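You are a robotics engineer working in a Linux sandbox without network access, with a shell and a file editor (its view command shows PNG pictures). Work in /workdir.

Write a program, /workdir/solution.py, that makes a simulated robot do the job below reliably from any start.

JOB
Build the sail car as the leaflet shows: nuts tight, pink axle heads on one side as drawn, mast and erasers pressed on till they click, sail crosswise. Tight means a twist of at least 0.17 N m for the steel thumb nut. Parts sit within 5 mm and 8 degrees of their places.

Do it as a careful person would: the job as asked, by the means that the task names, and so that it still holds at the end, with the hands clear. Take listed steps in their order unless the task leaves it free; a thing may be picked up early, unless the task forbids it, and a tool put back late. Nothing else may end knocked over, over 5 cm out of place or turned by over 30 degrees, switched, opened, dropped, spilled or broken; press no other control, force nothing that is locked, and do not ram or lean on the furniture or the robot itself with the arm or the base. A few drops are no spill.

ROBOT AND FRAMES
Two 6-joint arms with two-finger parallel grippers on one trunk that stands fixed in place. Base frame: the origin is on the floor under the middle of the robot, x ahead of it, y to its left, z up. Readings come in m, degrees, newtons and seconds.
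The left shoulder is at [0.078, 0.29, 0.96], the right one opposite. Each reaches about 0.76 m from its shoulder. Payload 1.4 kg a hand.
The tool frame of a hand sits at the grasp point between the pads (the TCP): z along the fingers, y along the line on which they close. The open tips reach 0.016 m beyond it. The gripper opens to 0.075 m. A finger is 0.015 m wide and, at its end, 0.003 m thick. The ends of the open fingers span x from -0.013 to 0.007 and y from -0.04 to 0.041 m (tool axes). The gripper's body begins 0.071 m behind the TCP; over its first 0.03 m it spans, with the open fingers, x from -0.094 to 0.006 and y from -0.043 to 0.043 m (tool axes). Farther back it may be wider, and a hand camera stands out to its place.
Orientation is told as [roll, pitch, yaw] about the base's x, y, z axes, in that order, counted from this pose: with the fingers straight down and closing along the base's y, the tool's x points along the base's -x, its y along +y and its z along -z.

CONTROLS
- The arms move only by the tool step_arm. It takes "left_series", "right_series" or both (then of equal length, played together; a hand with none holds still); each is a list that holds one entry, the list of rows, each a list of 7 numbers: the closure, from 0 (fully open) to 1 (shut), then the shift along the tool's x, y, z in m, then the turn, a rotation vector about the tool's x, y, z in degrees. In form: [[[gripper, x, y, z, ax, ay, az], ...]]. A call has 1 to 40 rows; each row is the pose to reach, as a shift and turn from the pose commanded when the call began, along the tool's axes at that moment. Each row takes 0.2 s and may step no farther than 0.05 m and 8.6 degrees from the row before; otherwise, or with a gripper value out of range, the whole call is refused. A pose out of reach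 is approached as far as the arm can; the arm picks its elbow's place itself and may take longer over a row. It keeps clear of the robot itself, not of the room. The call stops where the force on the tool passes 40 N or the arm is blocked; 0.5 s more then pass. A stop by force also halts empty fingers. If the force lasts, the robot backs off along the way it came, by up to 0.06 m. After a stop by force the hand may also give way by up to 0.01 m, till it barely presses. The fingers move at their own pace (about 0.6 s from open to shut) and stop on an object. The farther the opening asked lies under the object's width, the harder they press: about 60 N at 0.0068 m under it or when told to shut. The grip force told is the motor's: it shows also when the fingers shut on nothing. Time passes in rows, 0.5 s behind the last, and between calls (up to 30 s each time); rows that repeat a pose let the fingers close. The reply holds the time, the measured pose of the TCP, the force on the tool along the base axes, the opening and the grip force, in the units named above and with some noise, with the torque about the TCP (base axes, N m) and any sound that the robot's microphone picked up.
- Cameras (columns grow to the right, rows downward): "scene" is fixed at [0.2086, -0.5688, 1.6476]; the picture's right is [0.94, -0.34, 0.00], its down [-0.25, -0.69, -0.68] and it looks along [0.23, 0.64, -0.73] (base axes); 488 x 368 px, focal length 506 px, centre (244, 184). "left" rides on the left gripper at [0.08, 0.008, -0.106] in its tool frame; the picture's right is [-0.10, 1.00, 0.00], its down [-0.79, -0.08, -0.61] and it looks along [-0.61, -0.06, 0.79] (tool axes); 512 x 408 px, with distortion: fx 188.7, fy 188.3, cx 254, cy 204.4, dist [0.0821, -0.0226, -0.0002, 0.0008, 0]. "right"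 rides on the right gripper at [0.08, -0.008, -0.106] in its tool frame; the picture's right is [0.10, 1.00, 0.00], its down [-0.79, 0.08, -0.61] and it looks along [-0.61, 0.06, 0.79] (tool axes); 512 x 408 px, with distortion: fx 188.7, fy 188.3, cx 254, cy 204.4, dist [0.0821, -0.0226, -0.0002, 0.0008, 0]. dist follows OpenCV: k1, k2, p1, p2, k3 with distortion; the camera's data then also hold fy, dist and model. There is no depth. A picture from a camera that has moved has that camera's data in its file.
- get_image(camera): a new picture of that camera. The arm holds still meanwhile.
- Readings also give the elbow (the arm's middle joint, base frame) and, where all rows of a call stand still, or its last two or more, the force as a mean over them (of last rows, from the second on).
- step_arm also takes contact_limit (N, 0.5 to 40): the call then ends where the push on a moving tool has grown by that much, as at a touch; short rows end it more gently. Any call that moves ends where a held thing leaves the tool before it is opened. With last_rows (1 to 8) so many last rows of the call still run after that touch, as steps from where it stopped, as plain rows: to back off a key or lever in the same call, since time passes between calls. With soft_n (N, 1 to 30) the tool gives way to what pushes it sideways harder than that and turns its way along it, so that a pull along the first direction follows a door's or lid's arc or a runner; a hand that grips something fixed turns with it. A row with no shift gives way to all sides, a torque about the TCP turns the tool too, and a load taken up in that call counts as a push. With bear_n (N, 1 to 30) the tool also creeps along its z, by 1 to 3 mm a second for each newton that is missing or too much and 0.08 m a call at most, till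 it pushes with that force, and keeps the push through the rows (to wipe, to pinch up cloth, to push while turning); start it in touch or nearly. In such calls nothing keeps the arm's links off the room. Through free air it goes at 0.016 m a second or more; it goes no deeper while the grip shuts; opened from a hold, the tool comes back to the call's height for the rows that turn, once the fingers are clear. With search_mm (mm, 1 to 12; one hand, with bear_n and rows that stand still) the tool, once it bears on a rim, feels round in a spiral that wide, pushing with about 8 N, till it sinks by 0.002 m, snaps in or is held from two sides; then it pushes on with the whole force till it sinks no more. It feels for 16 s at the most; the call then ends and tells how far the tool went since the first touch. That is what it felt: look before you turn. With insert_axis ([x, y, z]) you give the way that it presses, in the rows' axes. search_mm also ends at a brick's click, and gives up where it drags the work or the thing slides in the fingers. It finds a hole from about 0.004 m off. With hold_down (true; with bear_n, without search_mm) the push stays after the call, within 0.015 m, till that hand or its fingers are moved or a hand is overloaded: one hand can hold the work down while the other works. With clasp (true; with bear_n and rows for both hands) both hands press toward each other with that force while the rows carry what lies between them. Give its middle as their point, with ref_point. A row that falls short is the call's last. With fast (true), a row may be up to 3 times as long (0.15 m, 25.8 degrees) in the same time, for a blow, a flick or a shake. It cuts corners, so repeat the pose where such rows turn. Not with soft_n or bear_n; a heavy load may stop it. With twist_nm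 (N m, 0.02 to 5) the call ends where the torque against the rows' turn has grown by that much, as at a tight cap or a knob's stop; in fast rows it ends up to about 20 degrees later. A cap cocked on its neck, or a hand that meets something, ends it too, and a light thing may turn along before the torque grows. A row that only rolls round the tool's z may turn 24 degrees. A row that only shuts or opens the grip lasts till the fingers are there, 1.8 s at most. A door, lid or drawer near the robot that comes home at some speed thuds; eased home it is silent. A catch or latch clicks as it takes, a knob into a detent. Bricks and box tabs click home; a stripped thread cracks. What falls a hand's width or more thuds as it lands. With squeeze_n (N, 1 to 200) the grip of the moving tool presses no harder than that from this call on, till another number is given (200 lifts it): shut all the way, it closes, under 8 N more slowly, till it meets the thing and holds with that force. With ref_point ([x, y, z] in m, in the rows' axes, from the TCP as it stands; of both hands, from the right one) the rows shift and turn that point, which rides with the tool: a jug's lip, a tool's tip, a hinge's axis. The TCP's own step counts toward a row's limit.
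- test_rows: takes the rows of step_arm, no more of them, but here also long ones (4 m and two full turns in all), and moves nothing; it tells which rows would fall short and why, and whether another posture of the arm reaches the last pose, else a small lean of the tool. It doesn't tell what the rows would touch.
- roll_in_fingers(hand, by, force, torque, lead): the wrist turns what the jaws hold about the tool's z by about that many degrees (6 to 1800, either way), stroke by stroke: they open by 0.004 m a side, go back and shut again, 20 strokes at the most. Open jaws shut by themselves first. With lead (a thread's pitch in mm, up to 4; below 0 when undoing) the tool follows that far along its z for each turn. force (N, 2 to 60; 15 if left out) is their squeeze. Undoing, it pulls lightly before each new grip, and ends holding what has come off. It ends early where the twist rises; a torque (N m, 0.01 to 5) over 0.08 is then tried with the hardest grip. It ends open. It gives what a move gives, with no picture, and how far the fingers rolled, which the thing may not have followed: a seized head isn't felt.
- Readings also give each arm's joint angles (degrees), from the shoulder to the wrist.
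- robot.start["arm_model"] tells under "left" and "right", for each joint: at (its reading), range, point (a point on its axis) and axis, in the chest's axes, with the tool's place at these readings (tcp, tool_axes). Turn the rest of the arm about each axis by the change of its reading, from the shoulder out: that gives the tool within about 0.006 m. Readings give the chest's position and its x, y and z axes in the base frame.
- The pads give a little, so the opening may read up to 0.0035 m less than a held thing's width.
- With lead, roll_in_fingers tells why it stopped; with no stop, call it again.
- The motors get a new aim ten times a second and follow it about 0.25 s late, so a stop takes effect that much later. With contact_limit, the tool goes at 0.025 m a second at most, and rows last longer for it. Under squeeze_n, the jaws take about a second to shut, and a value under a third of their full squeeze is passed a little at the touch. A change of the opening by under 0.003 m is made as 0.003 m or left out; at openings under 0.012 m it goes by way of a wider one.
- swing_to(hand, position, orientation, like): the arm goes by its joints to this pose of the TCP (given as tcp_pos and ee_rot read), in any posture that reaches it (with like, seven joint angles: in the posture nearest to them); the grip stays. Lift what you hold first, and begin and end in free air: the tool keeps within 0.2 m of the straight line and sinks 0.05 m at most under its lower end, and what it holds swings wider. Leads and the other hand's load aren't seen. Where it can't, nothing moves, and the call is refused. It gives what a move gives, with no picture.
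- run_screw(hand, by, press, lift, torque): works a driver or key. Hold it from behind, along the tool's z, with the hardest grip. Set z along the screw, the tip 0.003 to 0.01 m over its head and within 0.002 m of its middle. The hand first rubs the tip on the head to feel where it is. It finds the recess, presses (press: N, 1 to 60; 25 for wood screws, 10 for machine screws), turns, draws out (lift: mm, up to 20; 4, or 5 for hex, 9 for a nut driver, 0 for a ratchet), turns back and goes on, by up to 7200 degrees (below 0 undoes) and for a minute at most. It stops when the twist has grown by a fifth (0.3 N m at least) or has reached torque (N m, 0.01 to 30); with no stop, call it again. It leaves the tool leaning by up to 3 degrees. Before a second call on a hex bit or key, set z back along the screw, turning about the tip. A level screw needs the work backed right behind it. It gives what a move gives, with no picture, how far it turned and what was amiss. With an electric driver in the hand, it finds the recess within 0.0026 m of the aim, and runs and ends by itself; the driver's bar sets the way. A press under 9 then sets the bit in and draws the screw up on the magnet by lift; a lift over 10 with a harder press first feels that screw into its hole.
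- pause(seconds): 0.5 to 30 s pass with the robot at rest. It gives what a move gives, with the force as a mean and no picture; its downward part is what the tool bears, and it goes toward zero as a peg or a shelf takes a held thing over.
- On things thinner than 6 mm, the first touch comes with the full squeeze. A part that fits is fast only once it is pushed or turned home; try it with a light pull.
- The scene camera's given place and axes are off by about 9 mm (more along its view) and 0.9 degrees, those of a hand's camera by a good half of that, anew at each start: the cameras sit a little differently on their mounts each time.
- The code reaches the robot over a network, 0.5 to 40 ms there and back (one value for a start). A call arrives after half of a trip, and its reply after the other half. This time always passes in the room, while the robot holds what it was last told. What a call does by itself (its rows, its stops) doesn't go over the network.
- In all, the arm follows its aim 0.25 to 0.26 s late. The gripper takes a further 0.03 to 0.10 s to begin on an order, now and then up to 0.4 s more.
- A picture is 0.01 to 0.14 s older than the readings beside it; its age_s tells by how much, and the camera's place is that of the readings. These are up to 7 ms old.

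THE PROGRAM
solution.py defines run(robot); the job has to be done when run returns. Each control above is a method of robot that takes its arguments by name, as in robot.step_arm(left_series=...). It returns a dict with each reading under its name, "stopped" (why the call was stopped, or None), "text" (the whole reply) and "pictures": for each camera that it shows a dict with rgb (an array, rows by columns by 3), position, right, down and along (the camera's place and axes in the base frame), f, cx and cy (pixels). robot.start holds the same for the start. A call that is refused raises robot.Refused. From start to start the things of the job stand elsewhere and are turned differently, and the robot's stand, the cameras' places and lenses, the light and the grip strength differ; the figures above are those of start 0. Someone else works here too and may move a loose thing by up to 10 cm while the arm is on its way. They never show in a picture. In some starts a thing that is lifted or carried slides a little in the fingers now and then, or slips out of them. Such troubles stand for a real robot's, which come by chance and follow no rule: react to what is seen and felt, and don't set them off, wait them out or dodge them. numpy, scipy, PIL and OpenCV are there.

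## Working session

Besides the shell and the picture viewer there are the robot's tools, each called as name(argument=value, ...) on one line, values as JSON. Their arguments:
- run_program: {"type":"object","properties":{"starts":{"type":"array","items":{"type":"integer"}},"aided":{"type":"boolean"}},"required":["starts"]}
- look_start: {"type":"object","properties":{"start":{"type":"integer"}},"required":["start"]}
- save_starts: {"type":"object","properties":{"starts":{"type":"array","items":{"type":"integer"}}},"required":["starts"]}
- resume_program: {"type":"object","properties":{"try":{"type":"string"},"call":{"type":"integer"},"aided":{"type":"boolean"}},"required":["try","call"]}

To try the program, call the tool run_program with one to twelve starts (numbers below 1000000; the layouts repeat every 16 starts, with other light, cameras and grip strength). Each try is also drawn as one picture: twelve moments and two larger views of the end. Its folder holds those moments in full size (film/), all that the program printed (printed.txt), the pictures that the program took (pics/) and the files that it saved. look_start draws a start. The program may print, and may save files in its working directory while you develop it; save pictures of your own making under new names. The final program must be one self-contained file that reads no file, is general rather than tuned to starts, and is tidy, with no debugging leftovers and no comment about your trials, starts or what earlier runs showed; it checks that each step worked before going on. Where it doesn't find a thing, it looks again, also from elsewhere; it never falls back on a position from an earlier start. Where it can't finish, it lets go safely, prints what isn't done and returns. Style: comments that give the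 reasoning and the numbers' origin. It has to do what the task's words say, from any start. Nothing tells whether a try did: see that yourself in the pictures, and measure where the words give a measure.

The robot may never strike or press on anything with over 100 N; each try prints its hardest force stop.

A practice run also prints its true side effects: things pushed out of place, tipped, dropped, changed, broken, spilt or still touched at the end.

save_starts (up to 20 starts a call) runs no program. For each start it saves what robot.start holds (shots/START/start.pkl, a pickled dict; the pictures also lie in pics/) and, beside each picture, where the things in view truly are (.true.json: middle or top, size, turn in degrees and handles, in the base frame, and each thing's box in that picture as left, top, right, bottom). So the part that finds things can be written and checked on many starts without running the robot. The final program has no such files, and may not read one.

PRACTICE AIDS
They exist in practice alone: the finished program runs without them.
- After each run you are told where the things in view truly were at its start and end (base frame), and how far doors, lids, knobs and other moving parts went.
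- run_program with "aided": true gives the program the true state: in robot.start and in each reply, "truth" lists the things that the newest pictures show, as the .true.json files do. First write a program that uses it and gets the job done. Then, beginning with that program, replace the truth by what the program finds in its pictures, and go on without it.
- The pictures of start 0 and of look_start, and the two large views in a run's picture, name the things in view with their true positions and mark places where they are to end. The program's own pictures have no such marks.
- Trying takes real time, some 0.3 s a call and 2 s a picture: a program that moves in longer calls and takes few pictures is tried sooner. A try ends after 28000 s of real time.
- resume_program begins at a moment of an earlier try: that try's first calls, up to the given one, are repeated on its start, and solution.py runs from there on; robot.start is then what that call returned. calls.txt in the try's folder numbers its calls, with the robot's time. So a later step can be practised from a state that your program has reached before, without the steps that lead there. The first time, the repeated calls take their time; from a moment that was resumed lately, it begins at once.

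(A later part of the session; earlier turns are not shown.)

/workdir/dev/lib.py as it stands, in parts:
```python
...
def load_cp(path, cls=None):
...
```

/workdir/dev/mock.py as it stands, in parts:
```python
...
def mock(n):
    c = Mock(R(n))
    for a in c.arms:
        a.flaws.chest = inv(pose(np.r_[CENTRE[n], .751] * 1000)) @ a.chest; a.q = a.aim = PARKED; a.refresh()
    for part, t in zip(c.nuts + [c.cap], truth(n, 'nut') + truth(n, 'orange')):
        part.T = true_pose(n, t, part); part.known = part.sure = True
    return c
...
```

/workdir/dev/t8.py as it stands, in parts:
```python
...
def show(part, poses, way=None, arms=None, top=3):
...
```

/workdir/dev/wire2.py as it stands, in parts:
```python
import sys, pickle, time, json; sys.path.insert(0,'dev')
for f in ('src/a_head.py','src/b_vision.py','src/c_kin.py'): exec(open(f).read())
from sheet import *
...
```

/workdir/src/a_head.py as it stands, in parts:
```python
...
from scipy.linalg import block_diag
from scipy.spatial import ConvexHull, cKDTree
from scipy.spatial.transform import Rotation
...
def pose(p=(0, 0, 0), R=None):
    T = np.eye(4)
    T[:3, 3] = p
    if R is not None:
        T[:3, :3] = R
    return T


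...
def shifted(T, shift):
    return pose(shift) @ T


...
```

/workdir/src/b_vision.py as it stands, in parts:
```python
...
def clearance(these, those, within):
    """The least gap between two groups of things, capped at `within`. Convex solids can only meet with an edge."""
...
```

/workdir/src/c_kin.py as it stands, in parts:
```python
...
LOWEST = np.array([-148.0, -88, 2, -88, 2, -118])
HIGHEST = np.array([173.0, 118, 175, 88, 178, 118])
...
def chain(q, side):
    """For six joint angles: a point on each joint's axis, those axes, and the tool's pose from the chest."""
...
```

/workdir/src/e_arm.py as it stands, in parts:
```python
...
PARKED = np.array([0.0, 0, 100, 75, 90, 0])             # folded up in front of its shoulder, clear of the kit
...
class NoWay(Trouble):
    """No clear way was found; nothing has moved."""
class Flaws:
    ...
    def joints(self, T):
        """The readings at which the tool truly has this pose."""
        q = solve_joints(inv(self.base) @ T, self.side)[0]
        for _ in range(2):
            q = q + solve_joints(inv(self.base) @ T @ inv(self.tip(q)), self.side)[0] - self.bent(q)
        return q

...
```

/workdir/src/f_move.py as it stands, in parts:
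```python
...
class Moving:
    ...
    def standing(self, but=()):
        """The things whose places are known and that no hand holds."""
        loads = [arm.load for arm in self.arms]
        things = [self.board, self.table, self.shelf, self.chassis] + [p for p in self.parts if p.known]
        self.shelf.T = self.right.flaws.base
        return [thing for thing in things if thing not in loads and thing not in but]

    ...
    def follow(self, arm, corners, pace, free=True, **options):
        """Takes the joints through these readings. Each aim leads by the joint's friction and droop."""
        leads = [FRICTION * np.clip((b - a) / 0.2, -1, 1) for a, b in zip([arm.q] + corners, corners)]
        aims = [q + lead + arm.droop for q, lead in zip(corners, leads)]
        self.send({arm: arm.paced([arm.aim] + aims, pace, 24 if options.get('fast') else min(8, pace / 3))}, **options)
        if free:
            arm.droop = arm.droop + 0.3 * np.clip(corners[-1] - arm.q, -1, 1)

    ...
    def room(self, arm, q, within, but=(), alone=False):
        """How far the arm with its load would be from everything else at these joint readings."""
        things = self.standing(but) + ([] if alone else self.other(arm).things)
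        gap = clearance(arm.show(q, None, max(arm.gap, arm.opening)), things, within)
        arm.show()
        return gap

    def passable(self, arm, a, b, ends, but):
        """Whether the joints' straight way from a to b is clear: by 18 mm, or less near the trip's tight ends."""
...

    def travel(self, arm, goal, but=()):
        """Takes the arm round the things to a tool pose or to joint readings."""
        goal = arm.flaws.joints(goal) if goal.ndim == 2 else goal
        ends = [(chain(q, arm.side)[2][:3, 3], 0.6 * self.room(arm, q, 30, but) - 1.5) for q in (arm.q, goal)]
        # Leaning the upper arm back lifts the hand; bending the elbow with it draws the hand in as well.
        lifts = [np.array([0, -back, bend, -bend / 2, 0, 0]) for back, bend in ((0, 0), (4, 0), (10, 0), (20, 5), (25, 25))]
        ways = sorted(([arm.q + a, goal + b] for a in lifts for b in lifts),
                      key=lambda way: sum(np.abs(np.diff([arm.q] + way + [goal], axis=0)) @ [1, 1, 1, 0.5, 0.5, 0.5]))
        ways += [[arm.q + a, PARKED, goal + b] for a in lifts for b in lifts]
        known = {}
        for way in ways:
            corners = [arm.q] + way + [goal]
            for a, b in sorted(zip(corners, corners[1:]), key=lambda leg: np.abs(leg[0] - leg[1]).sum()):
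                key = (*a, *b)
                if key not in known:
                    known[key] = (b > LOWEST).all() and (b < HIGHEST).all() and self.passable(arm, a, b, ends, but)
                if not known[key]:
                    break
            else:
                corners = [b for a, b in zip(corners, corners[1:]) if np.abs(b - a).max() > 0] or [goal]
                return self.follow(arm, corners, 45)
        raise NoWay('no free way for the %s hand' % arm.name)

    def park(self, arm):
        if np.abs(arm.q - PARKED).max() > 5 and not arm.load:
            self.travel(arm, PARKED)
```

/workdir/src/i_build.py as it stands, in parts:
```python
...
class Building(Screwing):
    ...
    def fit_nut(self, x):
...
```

```bash
cd /workdir; cat src/b_vision.py
```

```text
# ---------------------------------------------------------------------------------------------
# Seeing: things are built of convex solids, and their edges are fitted to a picture's edges.
# ---------------------------------------------------------------------------------------------

STEP = 1.0          # mm between the points laid on a solid's edges
SPACING = 2.5       # px between those of them that are used in a picture
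GAMMA = 2.2         # pixel values go with this root of the light
BEYOND = np.array([150.0, 160, 160])    # walls, floor and leaflet are all light and greyish
STEEL = ((170, 180, 190), (100, 110, 120))      # it mirrors the room, so it may as well look dark or white


class Hull:
    """A convex solid with flat faces. paint is its colour on top and at the sides."""

    def __init__(self, corners, paint, seen=True):
        self.corners, self.paint, self.seen = np.array(corners, float), paint, seen
        self.middle = self.corners.mean(0)
        self.reach = np.linalg.norm(self.corners - self.middle, axis=1).max()
        self.hull = ConvexHull(self.corners)
        self.planes = np.unique(self.hull.equations.round(7), axis=0)

    def edges(self):
        """Rows of: point, tangent, the normals of the two faces, running number."""
        rows, hull = [], self.hull
        for i, face in enumerate(hull.simplices):
            for k, j in enumerate(hull.neighbors[i]):
                n1, n2 = hull.equations[i, :3], hull.equations[j, :3]
                if j > i and n1 @ n2 < 0.99999:
                    a, b = self.corners[np.delete(face, k)]
                    n = max(1, round(np.linalg.norm(b - a) / STEP))
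                    points = a + np.outer((np.arange(n) + 0.5) / n, b - a)
                    rows.append(np.c_[points, np.tile(np.r_[unit(b - a), n1, n2], (n, 1)), np.arange(n) - n // 2])
        return np.vstack(rows)

    def outline(self, eye):
        return np.zeros((0, 13))

    def wire(self):
        """Points on the edges, for telling how near other things come."""
        rows = self.edges()
        return np.vstack([self.corners, rows[rows[:, 12] % (4 if self.reach < 100 else 12) == 0, :3]])

    def cast(self, eye, rays):
        """How far each ray goes till it enters the solid, and the normal there."""
        rate = rays @ self.planes[:, :3].T
        rate[np.abs(rate) < 1e-12] = 1e-12
        t = -(self.planes[:, :3] @ eye + self.planes[:, 3]) / rate
        entering = np.where(rate < 0, t, -np.inf)
        face, enter = entering.argmax(1), entering.max(1)
        hit = (enter > 0) & (enter < np.where(rate > 0, t, np.inf).min(1))
        return np.where(hit, enter, np.inf), self.planes[face, :3]

    def distance(self, points):
        return (points @ self.planes[:, :3].T + self.planes[:, 3]).max(1)


class Round:
    """A cylinder or cone from a to b with the radii r0 and r1. `scale` squashes it along its own axes."""

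    def __init__(self, a, b, r0, r1, paint, seen=True):
        a, b = np.array(a, float), np.array(b, float)
        self.frame, self.length = along(a, b - a), np.linalg.norm(b - a)
        self.r0, self.slope, self.paint, self.seen = r0, (r1 - r0) / self.length, paint, seen
        self.middle, self.reach, self.scale = (a + b) / 2, np.hypot(self.length / 2, max(r0, r1)), np.ones(3)

    def _rows(self, around, height, tangent, cap):
        out = np.c_[np.cos(around), np.sin(around), 0 * around]
        side = unit(out / self.scale - self.slope * Z)
        points = out * self.scale * (self.r0 + self.slope * height)[:, None] + np.outer(height, Z)
        R = self.frame[:3, :3].T
        other = np.tile(cap * Z, (len(out), 1)) if cap else -side
        return np.c_[apply(self.frame, points), unit(tangent(out) * self.scale) @ R, side @ R, other @ R,
                     np.arange(len(out)) - len(out) // 2]

    def edges(self):
        rows = []
        for height, cap in ((0, -1), (self.length, 1)):
            n = max(8, round(2 * np.pi * (self.r0 + self.slope * height) / STEP))
            rows.append(self._rows(np.arange(n) * 2 * np.pi / n, np.full(n, height), lambda o: np.cross(Z, o), cap))
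        return np.vstack(rows)

    def outline(self, eye):
        """The two lines where the side turns away from the eye."""
        x, y, z = apply(inv(self.frame), eye) / self.scale
        cosine = (self.r0 + self.slope * z) / max(np.hypot(x, y), 1e-9)
        n = round(self.length / STEP)
        if abs(cosine) >= 1 or n < 2:
            return np.zeros((0, 13))
        height = (np.arange(n) + 0.5) / n * self.length
        return np.vstack([self._rows(np.full(n, np.arctan2(y, x) + s * np.arccos(cosine)), height,
                                     lambda o: Z + self.slope * o, 0) for s in (-1, 1)])

    def wire(self):
        """Rings of points, for telling how near other things come."""
        around = np.linspace(0, 2 * np.pi, 8 if self.r0 < 9 else 16, endpoint=False)
        heights = np.linspace(0, self.length, 2 + int(self.length / max(8, self.r0)))
        return apply(self.frame, [[(self.r0 + self.slope * h) * np.cos(a), (self.r0 + self.slope * h) * np.sin(a), h]
                                  for h in heights for a in around])

    def cast(self, eye, rays):
        o, d, k = apply(inv(self.frame), eye) / self.scale, rays @ self.frame[:3, :3] / self.scale, self.slope
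        r = self.r0 + k * o[2]
        a = d[:, 0] ** 2 + d[:, 1] ** 2 - (k * d[:, 2]) ** 2
        b = d[:, 0] * o[0] + d[:, 1] * o[1] - k * r * d[:, 2]
        with np.errstate(all='ignore'):
            t = (-b - np.sqrt(b * b - a * (o[0] ** 2 + o[1] ** 2 - r * r))) / a
            height = o[2] + t * d[:, 2]
            t = np.where((t > 0) & (height >= 0) & (height <= self.length), t, np.inf)
            level = np.where(d[:, 2] > 0, 0, self.length)
            tc = (level - o[2]) / d[:, 2]
            cap = (tc > 0) & (tc < t) & (np.hypot(o[0] + tc * d[:, 0], o[1] + tc * d[:, 1]) <= self.r0 + k * level)
        t = np.where(cap, tc, t)
        side = unit(unit((o + d * np.minimum(t, 1e6)[:, None]) * [1, 1, 0]) - k * Z)
        return t, np.where(cap[:, None], -np.sign(d[:, 2:]) * Z, side) @ self.frame[:3, :3].T

    def distance(self, points):
        x, y, z = apply(inv(self.frame), points).T
        return np.maximum(np.hypot(x, y) - self.r0 - self.slope * np.clip(z, 0, self.length),
                          np.maximum(-z, z - self.length))


def box(x, y, z, paint, seen=True):
    return Hull(list(itertools.product(x, y, z)), paint, seen)


def rod(z0, z1, r0, r1, paint, at=(0, 0), seen=True):
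    return Round((*at, z0), (*at, z1), r0, r1, paint, seen)


class Thing:
    """Solids that move as one, and their pose T in the board's frame."""

    def __init__(self, name, solids, T=None):
        self.name, self.solids, self.T = name, solids, np.eye(4) if T is None else T
        self.middles = np.array([s.middle for s in solids])
        self.reaches = np.array([s.reach for s in solids])
        frames = [s.wire() for s in solids]
        self.wire = np.vstack(frames)
        self.lows, self.highs = np.array([f.min(0) for f in frames]), np.array([f.max(0) for f in frames])
        self.low, self.high = self.lows.min(0), self.highs.max(0)
        self.middle, self.reach = (self.low + self.high) / 2, np.linalg.norm(self.high - self.low) / 2
        self._edges = None

    @property
    def p(self):
        return self.T[:3, 3]

    @property
    def axis(self):
        return self.T[:3, 2]

    def at(self, height):
        return self.p + height * self.axis

    def edges(self, eye):
        """The edge points that face the eye, in the thing's own frame, each with its solid's number."""
        def numbered(rows_of):
            rows = [(rows_of(s), i) for i, s in enumerate(self.solids) if s.seen]
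            return np.vstack([np.zeros((0, 14))] + [np.c_[r, np.full(len(r), i)] for r, i in rows])
        if self._edges is None:
            self._edges = numbered(lambda s: s.edges())
        eye, E = apply(inv(self.T), eye), self._edges
        sight = eye - E[:, :3]
        facing = ((sight * E[:, 6:9]).sum(1) > 0) | ((sight * E[:, 9:12]).sum(1) > 0)
        return np.vstack([E[facing], numbered(lambda s: s.outline(eye))])

    @property
    def centre(self):
        return apply(self.T, self.middle)

    def distance(self, points, within):
        """The least distance of the points from the thing (below 0 inside it), capped at `within`."""
        points = (points - self.p) @ self.T[:3, :3]
        points = points[((points > self.low - within) & (points < self.high + within)).all(1)]
        if not len(points):
            return within
        near = ((self.lows < points.max(0) + within) & (self.highs > points.min(0) - within)).all(1)
        return min([within] + [self.solids[i].distance(points).min() for i in np.flatnonzero(near)])


def clearance(these, those, within):
    """The least gap between two groups of things, capped at `within`. Convex solids can only meet with an edge."""
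    centres, reaches = np.array([b.centre for b in those]).reshape(-1, 3), np.array([b.reach for b in those])
    gap = within
    for a in these:
        wire = apply(a.T, a.wire)
        for i in np.flatnonzero(np.linalg.norm(centres - a.centre, axis=1) < reaches + a.reach + within):
            b = those[i]
            gap = min(gap, b.distance(wire, within), a.distance(apply(b.T, b.wire), within))
            if gap < -3:
                return gap
    return gap


def render(things, eye, rays, skip=None):
    """For each unit ray: the distance to the first solid, its colour, and the thing's number."""
    far, colour, owner = np.full(len(rays), np.inf), np.tile(BEYOND, (len(rays), 1)), np.full(len(rays), -1)
    for n, thing in enumerate(things):
        o, d = apply(inv(thing.T), eye), rays @ thing.T[:3, :3]
        to = thing.middles - o
        square = (to * to).sum(1) - thing.reaches ** 2
        near = (to @ d.T) > np.where(square > 0, np.sqrt(np.abs(square)), -np.inf)[:, None]
        if skip is not None:
            own = np.flatnonzero(skip[0] == n)
            near[skip[1][own], own] = False
        for k in np.flatnonzero(near.any(1)):
            i = np.flatnonzero(near[k])
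            t, normal = thing.solids[k].cast(o, d[i])
            first = t < far[i]
            i = i[first]
            top, side = np.array(thing.solids[k].paint, float)
            up = np.clip(normal[first] @ thing.T[2, :3], -0.4, 1)
            far[i], colour[i], owner[i] = t[first], side * (top / side) ** up[:, None], n
    return far, colour, owner


def tone(rgb):
    """Logarithmic colours: their differences hardly depend on the light or the colour cast."""
    return np.log(rgb + 18.0)


def weigh(step):
    """Shadows change brightness, not hue: so brightness counts less in a colour step."""
    return step - 0.55 * step.mean(-1, keepdims=True)


class View:
    """A picture and the pose T of its camera (x right, y down, z along the view)."""

    def __init__(self, picture):
        self.rgb = np.asarray(picture['rgb'], np.float32)[..., :3]
        self.size = np.array(self.rgb.shape[1::-1])
        self.f = np.array([picture['f'], picture.get('fy', picture['f'])], float)
        self.centre = np.array([picture['cx'], picture['cy']]) - 0.5     # pixel (0, 0) spans 0 to 1
        self.lens = np.r_[picture.get('dist', np.zeros(5)), np.zeros(5)][:5]
        u, _, v = np.linalg.svd(np.c_[picture['right'], picture['down'], picture['along']])
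        self.T = pose(1000 * np.asarray(picture['position']), u @ v)
        self.light = cv2.GaussianBlur((self.rgb / 255) ** GAMMA, (0, 0), 0.7)
        self.known_slopes = {}

    def slopes(self, blur):
        """Each pixel's colour steps to the right and downward, in the picture blurred by so many px."""
        if blur not in self.known_slopes:
            tones = weigh(tone(cv2.GaussianBlur(self.rgb, (0, 0), blur)))
            self.known_slopes[blur] = np.dstack(np.gradient(tones, axis=(1, 0))).reshape(-1, 6) * np.float32(2.5 * blur)
        return self.known_slopes[blur]

    def pixels(self, points):
        """Pixels of points given in the camera's frame; far outside the picture if they aren't in view."""
        xy = points[..., :2] / np.maximum(points[..., 2:], 1e-6)
        r2 = (xy * xy).sum(-1)
        outside, r2 = r2 > 3.2, np.minimum(r2, 3.2)
        k1, k2, p1, p2, k3 = self.lens
        x, y = xy[..., 0], xy[..., 1]
        gain = 1 + r2 * (k1 + r2 * (k2 + r2 * k3))
        xy = np.stack([x * gain + 2 * p1 * x * y + p2 * (r2 + 2 * x * x),
                       y * gain + 2 * p2 * x * y + p1 * (r2 + 2 * y * y)], -1)
        return np.where(outside[..., None], -1e4, xy * self.f + self.centre)

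    def project(self, points):
        return self.pixels(apply(inv(self.T), points))

    def rays(self, pixels):
        K = np.array([[self.f[0], 0, self.centre[0]], [0, self.f[1], self.centre[1]], [0, 0, 1]])
        xy = cv2.undistortPoints(np.asarray(pixels, float).reshape(-1, 1, 2), K, self.lens)[:, 0]
        return unit(np.c_[xy, np.ones(len(xy))]) @ self.T[:3, :3].T

    def inside(self, pixels, margin=3):
        return np.all((pixels >= margin) & (pixels <= self.size - 1 - margin), axis=-1)

    def sample(self, pixels, image=None):
        """The light (or another image) at a table (rows by columns by 2) of pixels."""
        return cv2.remap(self.light if image is None else image, pixels.astype(np.float32), None,
                         cv2.INTER_CUBIC, borderMode=cv2.BORDER_REPLICATE)


def edges_of(view, things, wanted, spacing=SPACING):
    """The edges of `wanted` that the view should show, with all `things` in the way or behind them."""
    eye, rows = view.T[:3, 3], [np.zeros((0, 9))]
    for n, thing in enumerate(things):
        if thing in wanted:
            E = thing.edges(eye)
            points, tangents = apply(thing.T, E[:, :3]), E[:, 3:6] @ thing.T[:3, :3].T
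            px = view.project(points)
            run = view.project(points + 0.1 * STEP * tangents) - px
            stride = np.maximum(1, np.round(0.1 * spacing / np.maximum(np.linalg.norm(run, axis=1), 1e-3)))
            keep = view.inside(px) & (E[:, 12] % stride == 0) & (stride < 4 * spacing)
            rows.append(np.c_[points, px, unit(run[:, ::-1] * [1, -1]), np.full(len(E), n), E[:, 13]][keep])
    rows = np.vstack(rows)
    if len(rows):
        sight = rows[:, :3] - eye
        far = render(things, eye, unit(sight), rows[:, 7:].T.astype(int))[0]
        rows = rows[far > np.linalg.norm(sight, axis=1) - 0.3]
    step, plain = np.zeros((0, 3)), np.zeros(0)
    if len(rows):
        across = rows[:, None, 3:5] + np.array([-2.4, -0.5, 0.5, 2.4])[:, None] * rows[:, None, 5:7]
        steps = weigh(np.diff(tone(render(things, eye, view.rays(across))[1]).reshape(-1, 4, 3), axis=1))
        step, sizes = steps[:, 1], np.linalg.norm(steps, axis=2)
        # An edge with another one close beside it is blurred into it and so counts less.
        plain = 1 / (1 + (3 * (sizes[:, 0] + sizes[:, 2]) / np.maximum(sizes[:, 1], 1e-3)) ** 2)
    shiny = np.array([things[n].solids[k].paint is STEEL for n, k in rows[:, 7:].astype(int)], bool)
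    keep = np.linalg.norm(step, axis=1) > 0.12
    step[shiny] = 0
    rows = rows[keep]
    return Edges(view, rows[:, :3], rows[:, 5:7], step[keep], plain[keep], rows[:, 7].astype(int))


class Edges:
    """Points on edges, with the edge's normal in the picture and the colour step along it (0: any step)."""

    def __init__(self, view, points, normal, step, plain, source=None):
        self.view, self.points, self.normal, self.step, self.plain = view, points, normal, step, plain
        self.source, self.shiny = source, ~step.any(1)
        self.size = np.where(self.shiny, 0.5, np.linalg.norm(step, axis=1))

    def __len__(self):
        return len(self.points)

    def every(self, n):
        return Edges(self.view, self.points[::n], self.normal[::n], self.step[::n], self.plain[::n], self.source[::n])

    def search(self, px, reach):
        """Looks across each edge within `reach` px: the best place, and how well it fits (0 to 1)."""
        s = np.arange(-reach - 1.5, reach + 1.51, 0.5)
        line = px[:, None] + s[:, None] * self.normal[:, None]
        side = (self.normal[:, ::-1] * [1, -1])[:, None]
        colours = np.maximum(sum(self.view.sample(line + k * side) for k in (-1, 0, 1)) / 3, 0)
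        tones = tone(255 * colours ** (1 / GAMMA))
        step = weigh(tones[:, 4:] - tones[:, :-4])
        strength = np.linalg.norm(step, axis=2)
        match = np.where(self.shiny[:, None], strength, (step * unit(self.step)[:, None]).sum(2))
        likeness = np.clip(match / np.maximum(strength, 1e-6), 0, 1)
        fit = np.clip(match / (0.3 * self.size[:, None] + 0.03), 0, 1) * likeness ** 2
        i = np.arange(len(px))
        peaks = (match[:, 1:-1] >= match[:, :-2]) & (match[:, 1:-1] > match[:, 2:])
        best = (peaks * fit[:, 1:-1] * np.exp(-0.5 * (s[3:-3] / reach) ** 2) * (2 + np.tanh(match[:, 1:-1]))).argmax(1) + 1
        # The lens blurs light, not tones: so the place of a step in brightness is taken from the light.
        # A step in hue is better taken from the tones, where the shading of round things hardly shifts it.
        light = colours[:, 4:] - colours[:, :-4]
        light = (light * unit(light[i, best])[:, None]).sum(2)
        hue = step - step.mean(2, keepdims=True)
        hued = np.sqrt(3) * self.step.std(1) > np.maximum(0.93 * self.size, 0.3)
        slope = np.where(hued[:, None], (hue * unit(hue[i, best])[:, None]).sum(2), light)
        top = best
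        for _ in range(3):
            top = np.clip(top + np.stack([slope[i, top + k] for k in (-1, 0, 1)]).argmax(0) - 1, 1, slope.shape[1] - 2)
        a, b, c = slope[i, top - 1], slope[i, top], slope[i, top + 1]
        fine = 0.5 * (a - c) / np.minimum(a - 2 * b + c, -1e-9)
        good = peaks[i, best - 1] & (np.abs(fine) <= 0.6) & self.view.inside(px)
        return px + (s[top + 2] + 0.5 * np.clip(fine, -1, 1))[:, None] * self.normal, fit[i, best] * good

    def agreement(self, px, blur):
        """For many guesses of the points' pixels (guesses by points by 2): how well the picture agrees."""
        slopes, normal, scores = self.view.slopes(blur), self.normal[self.shiny], []
        wanted = ((self.normal[:, :, None] * unit(self.step)[:, None]).reshape(-1, 6)).astype(np.float32)
        for part in np.array_split(px, max(1, px.size // 400000)):
            at = np.clip(np.rint(part).astype(int), 0, self.view.size - 1)
            found = slopes[at[..., 1] * self.view.size[0] + at[..., 0]]
            match, steel = np.einsum('gpk,pk->gp', found, wanted), found[:, self.shiny]
            match[:, self.shiny] = np.linalg.norm(steel[..., :3] * normal[:, :1] + steel[..., 3:] * normal[:, 1:], axis=2)
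            likeness = np.clip(match / (np.sqrt(np.einsum('gpk,gpk->gp', found, found)) + 1e-6), 0, 1)
            fit = np.clip(match / (0.5 * self.size + 0.05), 0, 1) * likeness ** (2 + 4 * self.shiny)
            scores.append((fit * self.view.inside(part, 0)).mean(1))
        return np.concatenate(scores)


def settle(pixels_of, sets, information, reaches, start=None):
    """
    Fits a few numbers to edges. pixels_of(numbers) gives the pixels of each set's points; `information`
    (an inverse covariance) holds the numbers near 0. Returns them, their covariance, and for each point
    whether its edge was found where the fit puts it.
    """
    n = len(information)
    x = np.zeros(n) if start is None else np.array(start, float)
    normal, plain = np.vstack([e.normal for e in sets]), np.concatenate([e.plain for e in sets])
    for reach in reaches:
        px = pixels_of(x)
        found, fit = (np.concatenate(a) for a in zip(*[e.search(p, reach) for e, p in zip(sets, px)]))
        px = np.vstack(px)
        J = np.stack([((np.vstack(pixels_of(x + 0.01 * d)) - px) * normal).sum(1) / 0.01 for d in np.eye(n)], 1)
        fit = fit * (np.abs(J).max(1) < 1e3)
        gap, dx = ((found - px) * normal).sum(1), np.zeros(n)
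        for scale in np.geomspace(reach / 1.5, max(0.45, reach / 6), 6):
            # Neighbouring points err alike, so each counts as if it were good to 1 px only.
            weight = fit * (0.15 + 0.85 * plain) / (1 + ((gap - J @ dx) / scale) ** 2) ** (1 if reach > 3 else 1.5)
            H = J.T @ (J * weight[:, None]) + information
            dx = np.linalg.solve(H, J.T @ (gap * weight) - information @ x)
        x = x + dx
    return x, np.linalg.inv(H), (fit > 0.3) & (np.abs(gap - J @ dx) < 1.0)


def guess(sets, pixels_of, doubt):
    """
    A rough start for settle: draws many shifts and turns from the covariance `doubt`, keeps those that
    agree best with the pictures, and draws again round them. pixels_of(shifts, rotations) gives the pixels.
    """
    random, middle = np.random.default_rng(0), np.zeros(6)
    for _ in range(4):
        draws = random.multivariate_normal(middle, 1.5 * doubt, 700, method='eigh')
        draws[0] = middle
        pixels = pixels_of(draws[:, :3], Rotation.from_rotvec(draws[:, 3:], degrees=True).as_matrix())
        spread = max(np.median(np.linalg.norm(px[:50] - px[0], axis=2)) for px in pixels)
        if spread < 1.5:
            break
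        blur = 4 if spread > 12 else 2.5 if spread > 5 else 1.5
        best = np.argsort(-sum(len(e) * e.agreement(px, blur) for e, px in zip(sets, pixels)))[:8]
        middle, doubt = draws[best[0]], 0.5 * np.cov(draws[best].T) + 0.06 * doubt
    return middle


class Fit:
    """
    Moves cameras and loose things till the things' edges lie on those in the pictures. `loose` gives for
    each view or thing that may move a frame and the covariance of its shift and turn in that frame.
    `riders` tells which things move along with which view. Only the `wanted` things' edges are used.
    """

    def __init__(self, views, things, wanted, loose, riders):
        self.views, self.things, self.wanted, self.loose, self.riders = views, things, wanted, loose, riders
        self.movers = list(loose)
        self.homes = {m: m.T for m in self.movers + list(riders)}
        self.x = np.zeros(6 * len(loose))
        for mover in self.movers:
            self.roughly(mover)
        information = block_diag(*[np.linalg.inv(doubt) for _, doubt in loose.values()])
        for spacing, reaches in ((5, (5, 3)), (SPACING, (3, 2, 1.5))):
            self.sets = [edges_of(view, things, wanted, spacing) for view in views]
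            self.sets = [e for e in self.sets if len(e)]
            self.doubts, self.hits = np.linalg.inv(information), np.zeros(0, bool)
            if self.sets:
                self.x, self.doubts, self.hits = settle(self.projector(), self.sets, information, reaches, self.x)
            self.move(self.x)

    def block(self, mover):
        return slice(6 * self.movers.index(mover), 6 * self.movers.index(mover) + 6)

    def move(self, x):
        steps = {m: frame @ nudge(x[self.block(m)]) @ inv(frame) for m, (frame, _) in self.loose.items()}
        for m, home in self.homes.items():
            m.T = steps.get(self.riders.get(m), np.eye(4)) @ steps.get(m, np.eye(4)) @ home

    def projector(self):
        groups = [[(thing, e.source == n, apply(inv(thing.T), e.points[e.source == n]))
                   for n, thing in enumerate(self.things) if thing in self.homes and (e.source == n).any()]
                  for e in self.sets]

        def pixels_of(x):
            self.move(x)
            pixels = []
            for edges, group in zip(self.sets, groups):
                points = edges.points.copy()
                for thing, own, local in group:
                    points[own] = apply(thing.T, local)
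                pixels.append(edges.view.project(points))
            return pixels
        return pixels_of

    def roughly(self, mover):
        """Searches for one mover alone, where it may be farther off than settle reaches."""
        frame, doubt = self.loose[mover]
        if np.sqrt(np.trace(doubt[:3, :3])) + 2 * np.sqrt(np.trace(doubt[3:, 3:])) < 4.5:
            return
        camera = mover in self.views
        if camera:
            sets = [edges_of(mover, self.things, [t for t in self.wanted if t not in self.riders], 9)]
        else:
            sets = [edges_of(view, self.things, [mover], 4) for view in self.views]
        sets = [e.every(1 + len(e) // 200) for e in sets if len(e) > 5]
        frame = mover.T @ inv(self.homes[mover]) @ frame

        def pixels_of(shifts, turns):
            local = [apply(inv(frame), e.points) for e in sets]
            moved = [(p - shifts[:, None]) @ turns if camera else p @ turns.swapaxes(1, 2) + shifts[:, None] for p in local]
            return [e.view.project(apply(frame, p)) for e, p in zip(sets, moved)]
        if sets:
            self.x[self.block(mover)] = guess(sets, pixels_of, doubt)
            self.move(self.x)

    def doubt(self, mover):
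        return self.doubts[self.block(mover), self.block(mover)]

    def weights(self, things, view=None):
        numbers = [n for n, thing in enumerate(self.things) if thing in things]
        return np.concatenate([[]] + [e.plain * np.isin(e.source, numbers) * (view in (None, e.view)) for e in self.sets])

    def share(self, things, view=None):
        """Which share of these things' edges was found; a handful of points counts for little."""
        weights = self.weights(things, view)
        return float(weights @ self.hits / (weights.sum() + 3))
```

View /workdir/start0/pics/000_scene.png

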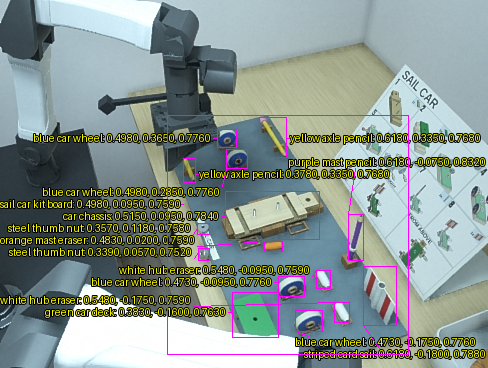

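```bash
cd /workdir; tail -30 runs/018_start29/dbg.txt | cut -c1-230; cat dev/t11.py; ls runs/014_start20 | head -50; grep -n "STEP\|checkpoint" runs/014_start20/dbg.txt; tail -22 runs/014_start20/dbg.txt | uniq | cut -c1-220
```

```text
#37 t64 c22    TRUTH deck [ 0  1 50] y90.0 t0 | chassis [17  0 33] y-90.0 t0
#37 t64 c22   short l 13.4 [-1.5 -0.7 13.4] [ 0.2  0.3 -0.1] lag [ 0.   0.2  0.  -0.4  0.2  0. ] gap 55.4
#38 t66 c22   short l 0.5 [-0.1  1.2  0.5] [0.2 0.4 0.1] lag [ 0.   0.5  0.4 -1.2 -0.1  0.1] gap 55.4
#39 t66 c22    TRUTH deck [ 0  1 38] y90.0 t0 | chassis [17  0 33] y-90.0 t0
#41 t68 c22   grip left 74.0 gap 74.5
#43 t70 c23 L14 l 0.77 n2681 x[-0.8  1.3  0.4  0.   0.  -0.2] | deck 0.97 n254 x[-0.1  0.9  0.5 -0.2 -0.2  0. ] p[ 0.1  0.8 36.4] z[0. 0. 1.]
#44 t70 c23    TRUTH deck [ 0  1 36] y90.0 t0
#44 t70 c23 checkpoint 0
#44 t70 c23 === STEP 1 nut
#44 t70 c31 TAKE nut left cost 4.3 z src [-0.07  0.42 -0.91] dst [ 0.66  0.46 -0.6 ] at [-130.   60.   13.] g [ -6.6   0.  -12.8] q [ 53.  27. 134.  16. 143.  77.]
#46 t82 c31 L15 l 0.72 n1242 x[-1.2 -0.3 -0.2 -0.1 -0.2 -0.1] | nut 0.95 n56 x[ 0.  -0.2  0.  -0.1  0.   0.5] p[-180.9   24.    -4. ] z[ 0.  0. -1.]
#48 t84 c31   home True [-0.5  0.  -1. ] [ 0.1  0.  -0.1]
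#52 t88 c31   home False [ 0.8  0.2 -0.8] [-0.1 -0.1  0.1]
#53 t89 c31   grip left 0 20 gap 24.2
#54 t91 c32 py", line 2042, in approach
    arm = self.bring(part, [goal for goal in goals if only in (None, goal.arm)]).arm
          ~~~~~~~~~~^^^^^^^^^^^^^^^^^^^^^^^^^^^^^^^^^^^^^^^^^^^^^^^^^^^^^^^^^^^^
  File "solution.py", line 1734, in bring
    self.go_round(detour)
    ~~~~~~~~~~~~~^^^^^^^^
  File "solution.py", line 1750, in go_round
    self.carry(plan)
    ~~~~~~~~~~^^^^^^
  File "solution.py", line 1723, in carry
    self.travel(plan.arm, self.tool_for(plan.arm, plan.places[0]))
    ~~~~~~~~~~~^^^^^^^^^^^^^^^^^^^^^^^^^^^^^^^^^^^^^^^^^^^^^^^^^^^
  File "solution.py", line 1261, in travel
    raise NoWay('no free way for the %s hand' % arm.name)
<run_path>.NoWay: no free way for the left hand

exec(open('/workdir/dev/lib.py').read())
c = load_cp('runs/014_start29/cp_0.pkl')
nut = min(c.nuts, key=lambda n: n.p[0])
seat = c.on_car((-28, 0, NUT_SEAT + 6))
goals = c.stays(nut, [shifted(seat, 13 * Z), seat])
for _ in range(4):
    t = time.process_time()
    p = c.match(c.lying(nut, nut.T), goals) or c.detour(nut, goals)
    print(p.arm.name, '%.1f' % p.cost, (nut.T @ p.like @ p.grasp)[:3, 2], (p.places[-1] @ p.grasp)[:3, 2], p.places[-1][:3, 3], p.places[-1][:3, 2], time.process_time() - t)
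    nut.T = p.places[-1]
    if nut.p[2] > 30: break
    if abs(nut.axis[2]) < 0.5: nut.T = along(nut.p * [1, 1, 0] + 11.7 * Z, nut.axis * [1, 1, 0])
calls.txt
cp_0.pkl
cp_3.pkl
cp_4.pkl
cp_5.pkl
cp_6.pkl
cp_7.pkl
cp_found.pkl
dbg.txt
film
film.png
log.pkl
look001l.jpg
look002r.jpg
look003l.jpg
look004r.jpg
look005r.jpg
look006r.jpg
look007r.jpg
look008r.jpg
look009l.jpg
look010l.jpg
look011l.jpg
look012l.jpg
look013l.jpg
look014l.jpg
look015l.jpg
look016l.jpg
look017l.jpg
look018l.jpg
look019r.jpg
look020r.jpg
look021r.jpg
look022r.jpg
look023r.jpg
look024r.jpg
look025l.jpg
look026l.jpg
pics
printed.txt
solution.py
12:#14 t26 c12 checkpoint found
14:#14 t26 c12 === STEP 0 deck
27:#33 t51 c15 checkpoint 0
28:#33 t51 c15 === STEP 3 clear
38:#52 t76 c17 checkpoint 3
39:#52 t76 c17 === STEP 4 wheel
52:#68 t94 c18 checkpoint 4
53:#68 t94 c18 === STEP 5 wheel
66:#88 t116 c20 checkpoint 5
67:#88 t116 c20 === STEP 6 wheel
80:#104 t136 c21 checkpoint 6
81:#104 t136 c21 === STEP 7 wheel
94:#123 t157 c22 checkpoint 7
95:#123 t157 c22 === STEP 8 axle
#142 t184 c23   short l 20.0 [-3.  20.  -0.1] [3.2 1.4 1. ] lag [ 1.8  0.8 -0.8 -3.2 -3.   0.9] gap 15.8
#143 t186 c23   short l 27.8 [ 0.5 27.8 -2.1] [ 1.3 -0.2 -0.4] lag [-0.4 -0.5  0.2 -0.4 -1.7 -0.3] gap 15.8
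#144 t188 c23   short l 20.5 [-2.5 20.5 -2.1] [2.2 1.3 0.8] lag [ 1.6  0.4 -0.8 -2.3 -2.1  0.8] gap 15.8
#145 t189 c23   short l 28.6 [ 0.2 28.6 -3. ] [ 1.1 -0.4 -0.2] lag [-0.3 -0.4 -0.1  0.  -1.5 -0.3] gap 15.8
#146 t191 c23   short l 22.7 [-3.2 22.7 -1.8] [2.8 1.4 0.8] lag [ 1.5  0.5 -0.8 -2.6 -2.6  0.7] gap 15.8
#147 t192 c23   short l 32.1 [-1.5 32.1 -1.3] [ 1.5  0.2 -0.4] lag [-0.3 -0.9  0.6 -1.1 -1.8  0. ] gap 15.5
#148 t194 c24   short l 24.9 [-3.7 24.9 -0.5] [2.1 1.5 0.8] lag [ 1.6  0.6 -0.8 -2.7 -2.   0.9] gap 15.5
#149 t195 c24   short l 31.8 [-2.2 31.8 -4.1] [ 1.  -0.3 -0.2] lag [-0.4 -0.4 -0.1  0.1 -1.4 -0.4] gap 15.5
#150 t197 c24   short l 24.7 [-4.7 24.7 -2.5] [2.5 1.9 0.6] lag [ 1.5  0.1 -0.4 -3.1 -2.2  0.9] gap 15.5
#151 t198 c24   short l 31.4 [ 0.1 31.4 -1.4] [ 0.4  0.2 -0.1] lag [-0.2 -0.6 -0.1 -0.1 -0.7 -0.3] gap 15.5
#152 t200 c24   short l 25.1 [-1.6 25.1  0.2] [2.3 1.4 0.9] lag [ 1.7  0.4 -0.1 -3.1 -2.2  0.9] gap 15.5
#153 t202 c24 Traceback (most recent call last):
  File "solution.py", line 2232, in run
    step()
    ~~~~^^
  File "solution.py", line 2037, in fit_axle
    self.slide_home(arm, place, place[:3, 2])
    ~~~~~~~~~~~~~~~^^^^^^^^^^^^^^^^^^^^^^^^^^
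  File "solution.py", line 1815, in slide_home
    raise Trouble('the %s sticks on its way' % arm.load.name)
<run_path>.Trouble: the axle sticks on its way
```

```bash
cd /workdir; python - <<'EOF'
import re
s=open('src/f_move.py').read()
a=s.index("    def travel(self, arm, goal, but=()):"); b=s.index("    def park(self, arm):")
s=s[:a]+'''    def travel(self, arm, goal, but=()):
        """Takes the arm to a tool pose or to joint readings, by the shortest clear way over some stops on high."""
        goal = arm.flaws.joints(goal) if goal.ndim == 2 else goal
        ends = [(chain(q, arm.side)[2][:3, 3], 0.6 * self.room(arm, q, 30, but) - 1.5) for q in (arm.q, goal)]
        # Leaning the upper arm back lifts the hand; bending the elbow with it draws the hand in as well.
        lifts = [np.array([0, -back, bend, -bend / 2, 0, 0]) for back, bend in ((4, 0), (10, 0), (20, 5), (25, 25))]
        stops = [PARKED] + [q + lift for q in (arm.q, goal, (arm.q + goal) / 2) for lift in lifts]
        stops += [arm.flaws.joints(shifted(arm.flaws.pose(q), rise * Z)) for q in (arm.q, goal) for rise in (25, 60, 120)]
        stops = np.array([arm.q, goal] + [q for q in stops if (q > LOWEST + 2).all() and (q < HIGHEST - 2).all()])
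        lengths, clear = 4 + np.abs(stops[:, None] - stops) @ [1, 1, 1, 0.5, 0.5, 0.5], set()
        while True:
            onward, way = dijkstra(lengths, indices=1, return_predecessors=True)[1], [0]
            if onward[0] < 0:
                raise NoWay('no free way for the %s hand' % arm.name)
            while way[-1] != 1:
                way.append(onward[way[-1]])
            for i, j in sorted(zip(way, way[1:]), key=lambda leg: lengths[leg]):
                if (i, j) not in clear and not self.passable(arm, stops[i], stops[j], ends, but):
                    lengths[i, j] = lengths[j, i] = np.inf
                    break
                clear.add((i, j))
            else:
                return self.follow(arm, list(stops[way[1:]]), 45)

'''+s[b:]
open('src/f_move.py','w').write(s)
s=open('src/a_head.py').read()
s=s.replace("from scipy.spatial import","from scipy.sparse.csgraph import dijkstra\nfrom scipy.spatial import")
open('src/a_head.py','w').write(s)
EOF
cat > dev/t12.py <<'EOF'
src=open('/workdir/dev/mock.py').read().split("if __name__")[0]
exec(src)
c = load_cp('runs/018_start29/cp_0.pkl', Mock)
f=c.passable
def p(arm,a,b,ends,but):
    o=f(arm,a,b,ends,but); print('   leg',np.round(a),np.round(b),o, [round(e[1],1) for e in ends]); return o
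c.passable=p
t=time.process_time()
c.fit_nut(-28)
print(time.process_time()-t)
EOF
timeout 300 python dev/t12.py 2>&1 | cut -c1-200 | tail -60
```

```text
   leg [ 53.  45.  98.  59. 101. -23.] [ 53.  20. 123.  46. 101. -23.] True [np.float64(8.0), np.float64(10.3)]
   leg [ 53.  20. 123.  46. 101. -23.] [ 53.  23. 134.  21. 143.  77.] False [np.float64(8.0), np.float64(10.3)]
   leg [ 53.  45.  98.  59. 101. -23.] [ 53.  42.  97.  63. 101. -23.] True [np.float64(8.0), np.float64(10.3)]
   leg [ 53.  42.  97.  63. 101. -23.] [ 53.  23. 134.  21. 143.  77.] False [np.float64(8.0), np.float64(10.3)]
   leg [ 53.  19. 134.  21. 143.  77.] [ 53.  23. 134.  21. 143.  77.] True [np.float64(8.0), np.float64(10.3)]
   leg [ 53.  45.  98.  59. 101. -23.] [ 53.  19. 134.  21. 143.  77.] False [np.float64(8.0), np.float64(10.3)]
   leg [ 53.  18. 132.  27. 143.  77.] [ 53.  23. 134.  21. 143.  77.] False [np.float64(8.0), np.float64(10.3)]
   leg [ 53.  24. 116.  40. 122.  27.] [ 53.  19. 134.  21. 143.  77.] False [np.float64(8.0), np.float64(10.3)]
   leg [ 53.  30. 116.  40. 122.  27.] [ 53.  19. 134.  21. 143.  77.] False [np.float64(8.0), np.float64(10.3)]
   leg [ 53.  20. 123.  46. 101. -23.] [ 53.  19. 134.  21. 143.  77.] False [np.float64(8.0), np.float64(10.3)]
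   leg [ 53.  25. 103.  56. 101. -23.] [ 53.  19. 134.  21. 143.  77.] False [np.float64(8.0), np.float64(10.3)]
   leg [ 53.  35.  98.  59. 101. -23.] [ 53.  19. 134.  21. 143.  77.] False [np.float64(8.0), np.float64(10.3)]
   leg [ 53.  41.  98.  59. 101. -23.] [ 53.  19. 134.  21. 143.  77.] False [np.float64(8.0), np.float64(10.3)]
   leg [ 53.  18. 132.  27. 143.  77.] [ 53.  19. 134.  21. 143.  77.] False [np.float64(8.0), np.float64(10.3)]
   leg [ 53.  45.  98.  59. 101. -23.] [ 53.  38.  95.  69. 101. -23.] True [np.float64(8.0), np.float64(10.3)]
   leg [ 53.  38.  95.  69. 101. -23.] [ 53.  23. 134.  21. 143.  77.] False [np.float64(8.0), np.float64(10.3)]
   leg [ 53.  14. 121.  37. 122.  27.] [ 53.  23. 134.  21. 143.  77.] False [np.float64(8.0), np.float64(10.3)]
   leg [ 53.  42.  97.  63. 101. -23.] [ 53.  19. 134.  21. 143.  77.] False [np.float64(8.0), np.float64(10.3)]
   leg [ 53.  13. 134.  21. 143.  77.] [ 53.  23. 134.  21. 143.  77.] False [np.float64(8.0), np.float64(10.3)]
   leg [ 53.  12. 129.  36. 143.  77.] [ 53.  23. 134.  21. 143.  77.] False [np.float64(8.0), np.float64(10.3)]
   leg [ 53.  14. 121.  37. 122.  27.] [ 53.  19. 134.  21. 143.  77.] False [np.float64(8.0), np.float64(10.3)]
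   leg [ 53.  13. 134.  21. 143.  77.] [ 53.  19. 134.  21. 143.  77.] False [np.float64(8.0), np.float64(10.3)]
   leg [ 53.  12. 129.  36. 143.  77.] [ 53.  19. 134.  21. 143.  77.] False [np.float64(8.0), np.float64(10.3)]
   leg [ 53.  38.  95.  69. 101. -23.] [ 53.  19. 134.  21. 143.  77.] False [np.float64(8.0), np.float64(10.3)]
   leg [ 53.   5. 122.  51. 143.  77.] [ 53.  23. 134.  21. 143.  77.] False [np.float64(8.0), np.float64(10.3)]
   leg [ 53.   5. 122.  51. 143.  77.] [ 53.  19. 134.  21. 143.  77.] False [np.float64(8.0), np.float64(10.3)]
   leg [ 53.  45.  98.  59. 101. -23.] [ 53.  32.  89.  81. 101. -23.] True [np.float64(8.0), np.float64(10.3)]
   leg [ 53.  32.  89.  81. 101. -23.] [ 53.  23. 134.  21. 143.  77.] False [np.float64(8.0), np.float64(10.3)]
   leg [ 53.   9. 141.  27. 122.  27.] [ 53.  23. 134.  21. 143.  77.] False [np.float64(8.0), np.float64(10.3)]
   leg [ 53.   9. 141.  27. 122.  27.] [ 53.  19. 134.  21. 143.  77.] False [np.float64(8.0), np.float64(10.3)]
   leg [ 53.   3. 139.  19. 143.  77.] [ 53.  23. 134.  21. 143.  77.] False [np.float64(8.0), np.float64(10.3)]
   leg [ 53.  32.  89.  81. 101. -23.] [ 53.  19. 134.  21. 143.  77.] False [np.float64(8.0), np.float64(10.3)]
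   leg [ 53.   3. 139.  19. 143.  77.] [ 53.  19. 134.  21. 143.  77.] False [np.float64(8.0), np.float64(10.3)]
   leg [ 53.  -2. 159.   9. 143.  77.] [ 53.  23. 134.  21. 143.  77.] False [np.float64(8.0), np.float64(10.3)]
   leg [ 53.  -2. 159.   9. 143.  77.] [ 53.  19. 134.  21. 143.  77.] False [np.float64(8.0), np.float64(10.3)]
   leg [ 53.  45.  98.  59. 101. -23.] [  0.   0. 100.  75.  90.   0.] True [np.float64(8.0), np.float64(10.3)]
   leg [  0.   0. 100.  75.  90.   0.] [ 53.  23. 134.  21. 143.  77.] False [np.float64(8.0), np.float64(10.3)]
   leg [  0.   0. 100.  75.  90.   0.] [ 53.  19. 134.  21. 143.  77.] False [np.float64(8.0), np.float64(10.3)]
Traceback (most recent call last):
  File "/workdir/dev/t12.py", line 9, in <module>
    c.fit_nut(-28)
    ~~~~~~~~~^^^^^
  File "/workdir/src/i_build.py", line 275, in fit_nut
    arm, place = self.approach(nut, seat, -Z, 13, {self.chassis: CRADLED})
                 ~~~~~~~~~~~~~^^^^^^^^^^^^^^^^^^^^^^^^^^^^^^^^^^^^^^^^^^^^
  File "/workdir/src/i_build.py", line 258, in approach
    arm = self.bring(part, [goal for goal in goals if only in (None, goal.arm)]).arm
          ~~~~~~~~~~^^^^^^^^^^^^^^^^^^^^^^^^^^^^^^^^^^^^^^^^^^^^^^^^^^^^^^^^^^^^
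  File "/workdir/src/h_handle.py", line 221, in bring
    self.go_round(detour)
    ~~~~~~~~~~~~~^^^^^^^^
  File "/workdir/src/h_handle.py", line 237, in go_round
    self.carry(plan)
    ~~~~~~~~~~^^^^^^
  File "/workdir/src/h_handle.py", line 210, in carry
    self.travel(plan.arm, self.tool_for(plan.arm, plan.places[0]))
    ~~~~~~~~~~~^^^^^^^^^^^^^^^^^^^^^^^^^^^^^^^^^^^^^^^^^^^^^^^^^^^
  File "/workdir/src/f_move.py", line 139, in travel
    raise NoWay('no free way for the %s hand' % arm.name)
NoWay: no free way for the left hand
```

```bash
cd /workdir; python - <<'EOF'
s=open('src/f_move.py').read()
s=s.replace('''        stops += [arm.flaws.joints(shifted(arm.flaws.pose(q), rise * Z)) for q in (arm.q, goal) for rise in (25, 60, 120)]
''','''        # Close to the robot the plate that carries the arms is overhead, and the way out leads ahead.
        stops += [arm.flaws.joints(shifted(arm.flaws.pose(q), shift)) for q in (arm.q, goal)
                  for shift in ((0, 0, 40), (0, 0, 110), (40, 0, 25), (80, 0, 70))]
''')
open('src/f_move.py','w').write(s)
EOF
timeout 300 python dev/t12.py 2>&1 | cut -c1-170 | grep -v False | tail -40
cat > /tmp/t.py <<'EOF'
exec(open('/workdir/dev/lib.py').read())
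c = load_cp('runs/018_start29/cp_0.pkl')
a=c.left
for q in ([53,23,134,21,143,77],[53,19,134,21,143,77],[53,13,134,21,143,77],[53,24,116,40,122,27]):
    th=a.show(np.array(q,float),None,24)
    print(q,[(t.name,s.name,round(clearance([t],[s],30),1)) for t in th for s in c.standing() if clearance([t],[s],30)<30])
EOF
timeout 100 python /tmp/t.py
```

```text
    nut left cost 4.3 src z[-0.07  0.42 -0.91] dst z[ 0.66  0.46 -0.6 ] at [-130.   60.   13.] q[ 53.  27. 134.  16. 143.  77.] g [ -7.  -0. -13.]
   leg [ 53.  41.  96.  62. 101. -23.] [ 53.  45.  96.  62. 101. -23.] True [np.float64(10.1), np.float64(12.7)]
   leg [ 53.  35.  96.  62. 101. -23.] [ 53.  45.  96.  62. 101. -23.] True [np.float64(10.1), np.float64(12.7)]
   leg [ 53.  40.  94.  69. 101. -23.] [ 53.  45.  96.  62. 101. -23.] True [np.float64(10.1), np.float64(12.7)]
   leg [29. 34. 94. 35. 99. 30.] [29. 30. 94. 35. 99. 30.] True [np.float64(10.1), np.float64(12.7)]
   leg [29. 34. 94. 35. 99. 30.] [ 41.  29.  95.  49. 100.   3.] True [np.float64(10.1), np.float64(12.7)]
   leg [ 41.  29.  95.  49. 100.   3.] [ 53.  45.  96.  62. 101. -23.] True [np.float64(10.1), np.float64(12.7)]
   leg [ 53.  45.  98.  59. 101. -23.] [ 53.  25. 103.  56. 101. -23.] True [np.float64(8.0), np.float64(10.3)]
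   leg [ 53.  45.  98.  59. 101. -23.] [ 53.  35.  98.  59. 101. -23.] True [np.float64(8.0), np.float64(10.3)]
   leg [ 53.  45.  98.  59. 101. -23.] [ 53.  41.  98.  59. 101. -23.] True [np.float64(8.0), np.float64(10.3)]
   leg [ 53.  45.  98.  59. 101. -23.] [ 53.  20. 123.  46. 101. -23.] True [np.float64(8.0), np.float64(10.3)]
   leg [ 53.  19. 134.  21. 143.  77.] [ 53.  23. 134.  21. 143.  77.] True [np.float64(8.0), np.float64(10.3)]
   leg [ 53.  45.  98.  59. 101. -23.] [ 53.  40.  97.  65. 101. -23.] True [np.float64(8.0), np.float64(10.3)]
   leg [ 53.  45.  98.  59. 101. -23.] [ 53.  33.  90.  79. 101. -23.] True [np.float64(8.0), np.float64(10.3)]
   leg [ 53.  45.  98.  59. 101. -23.] [ 48.  46.  89.  66. 103. -28.] True [np.float64(8.0), np.float64(10.3)]
   leg [ 53.  45.  98.  59. 101. -23.] [ 44.  47.  76.  77. 104. -31.] True [np.float64(8.0), np.float64(10.3)]
   leg [ 53.  45.  98.  59. 101. -23.] [  0.   0. 100.  75.  90.   0.] True [np.float64(8.0), np.float64(10.3)]
Traceback (most recent call last):
  File "/workdir/dev/t12.py", line 9, in <module>
    c.fit_nut(-28)
    ~~~~~~~~~^^^^^
  File "/workdir/src/i_build.py", line 275, in fit_nut
    arm, place = self.approach(nut, seat, -Z, 13, {self.chassis: CRADLED})
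                 ~~~~~~~~~~~~~^^^^^^^^^^^^^^^^^^^^^^^^^^^^^^^^^^^^^^^^^^^^
  File "/workdir/src/i_build.py", line 258, in approach
    arm = self.bring(part, [goal for goal in goals if only in (None, goal.arm)]).arm
          ~~~~~~~~~~^^^^^^^^^^^^^^^^^^^^^^^^^^^^^^^^^^^^^^^^^^^^^^^^^^^^^^^^^^^^
  File "/workdir/src/h_handle.py", line 221, in bring
    self.go_round(detour)
    ~~~~~~~~~~~~~^^^^^^^^
  File "/workdir/src/h_handle.py", line 237, in go_round
    self.carry(plan)
    ~~~~~~~~~~^^^^^^
  File "/workdir/src/h_handle.py", line 210, in carry
    self.travel(plan.arm, self.tool_for(plan.arm, plan.places[0]))
    ~~~~~~~~~~~^^^^^^^^^^^^^^^^^^^^^^^^^^^^^^^^^^^^^^^^^^^^^^^^^^^
  File "/workdir/src/f_move.py", line 141, in travel
    raise NoWay('no free way for the %s hand' % arm.name)
NoWay: no free way for the left hand
[53, 23, 134, 21, 143, 77] [('palm', 'shelf', np.float64(27.7)), ('finger', 'board', np.float64(18.3)), ('finger', 'board', np.float64(19.8)), ('link', 'shelf', np.float64(28.5))]
[53, 19, 134, 21, 143, 77] [('palm', 'shelf', np.float64(18.2)), ('finger', 'board', np.float64(20.8)), ('finger', 'chassis', np.float64(26.5))]
[53, 13, 134, 21, 143, 77] [('palm', 'shelf', np.float64(12.6))]
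[53, 24, 116, 40, 122, 27] [('palm', 'shelf', np.float64(-0.4))]
```

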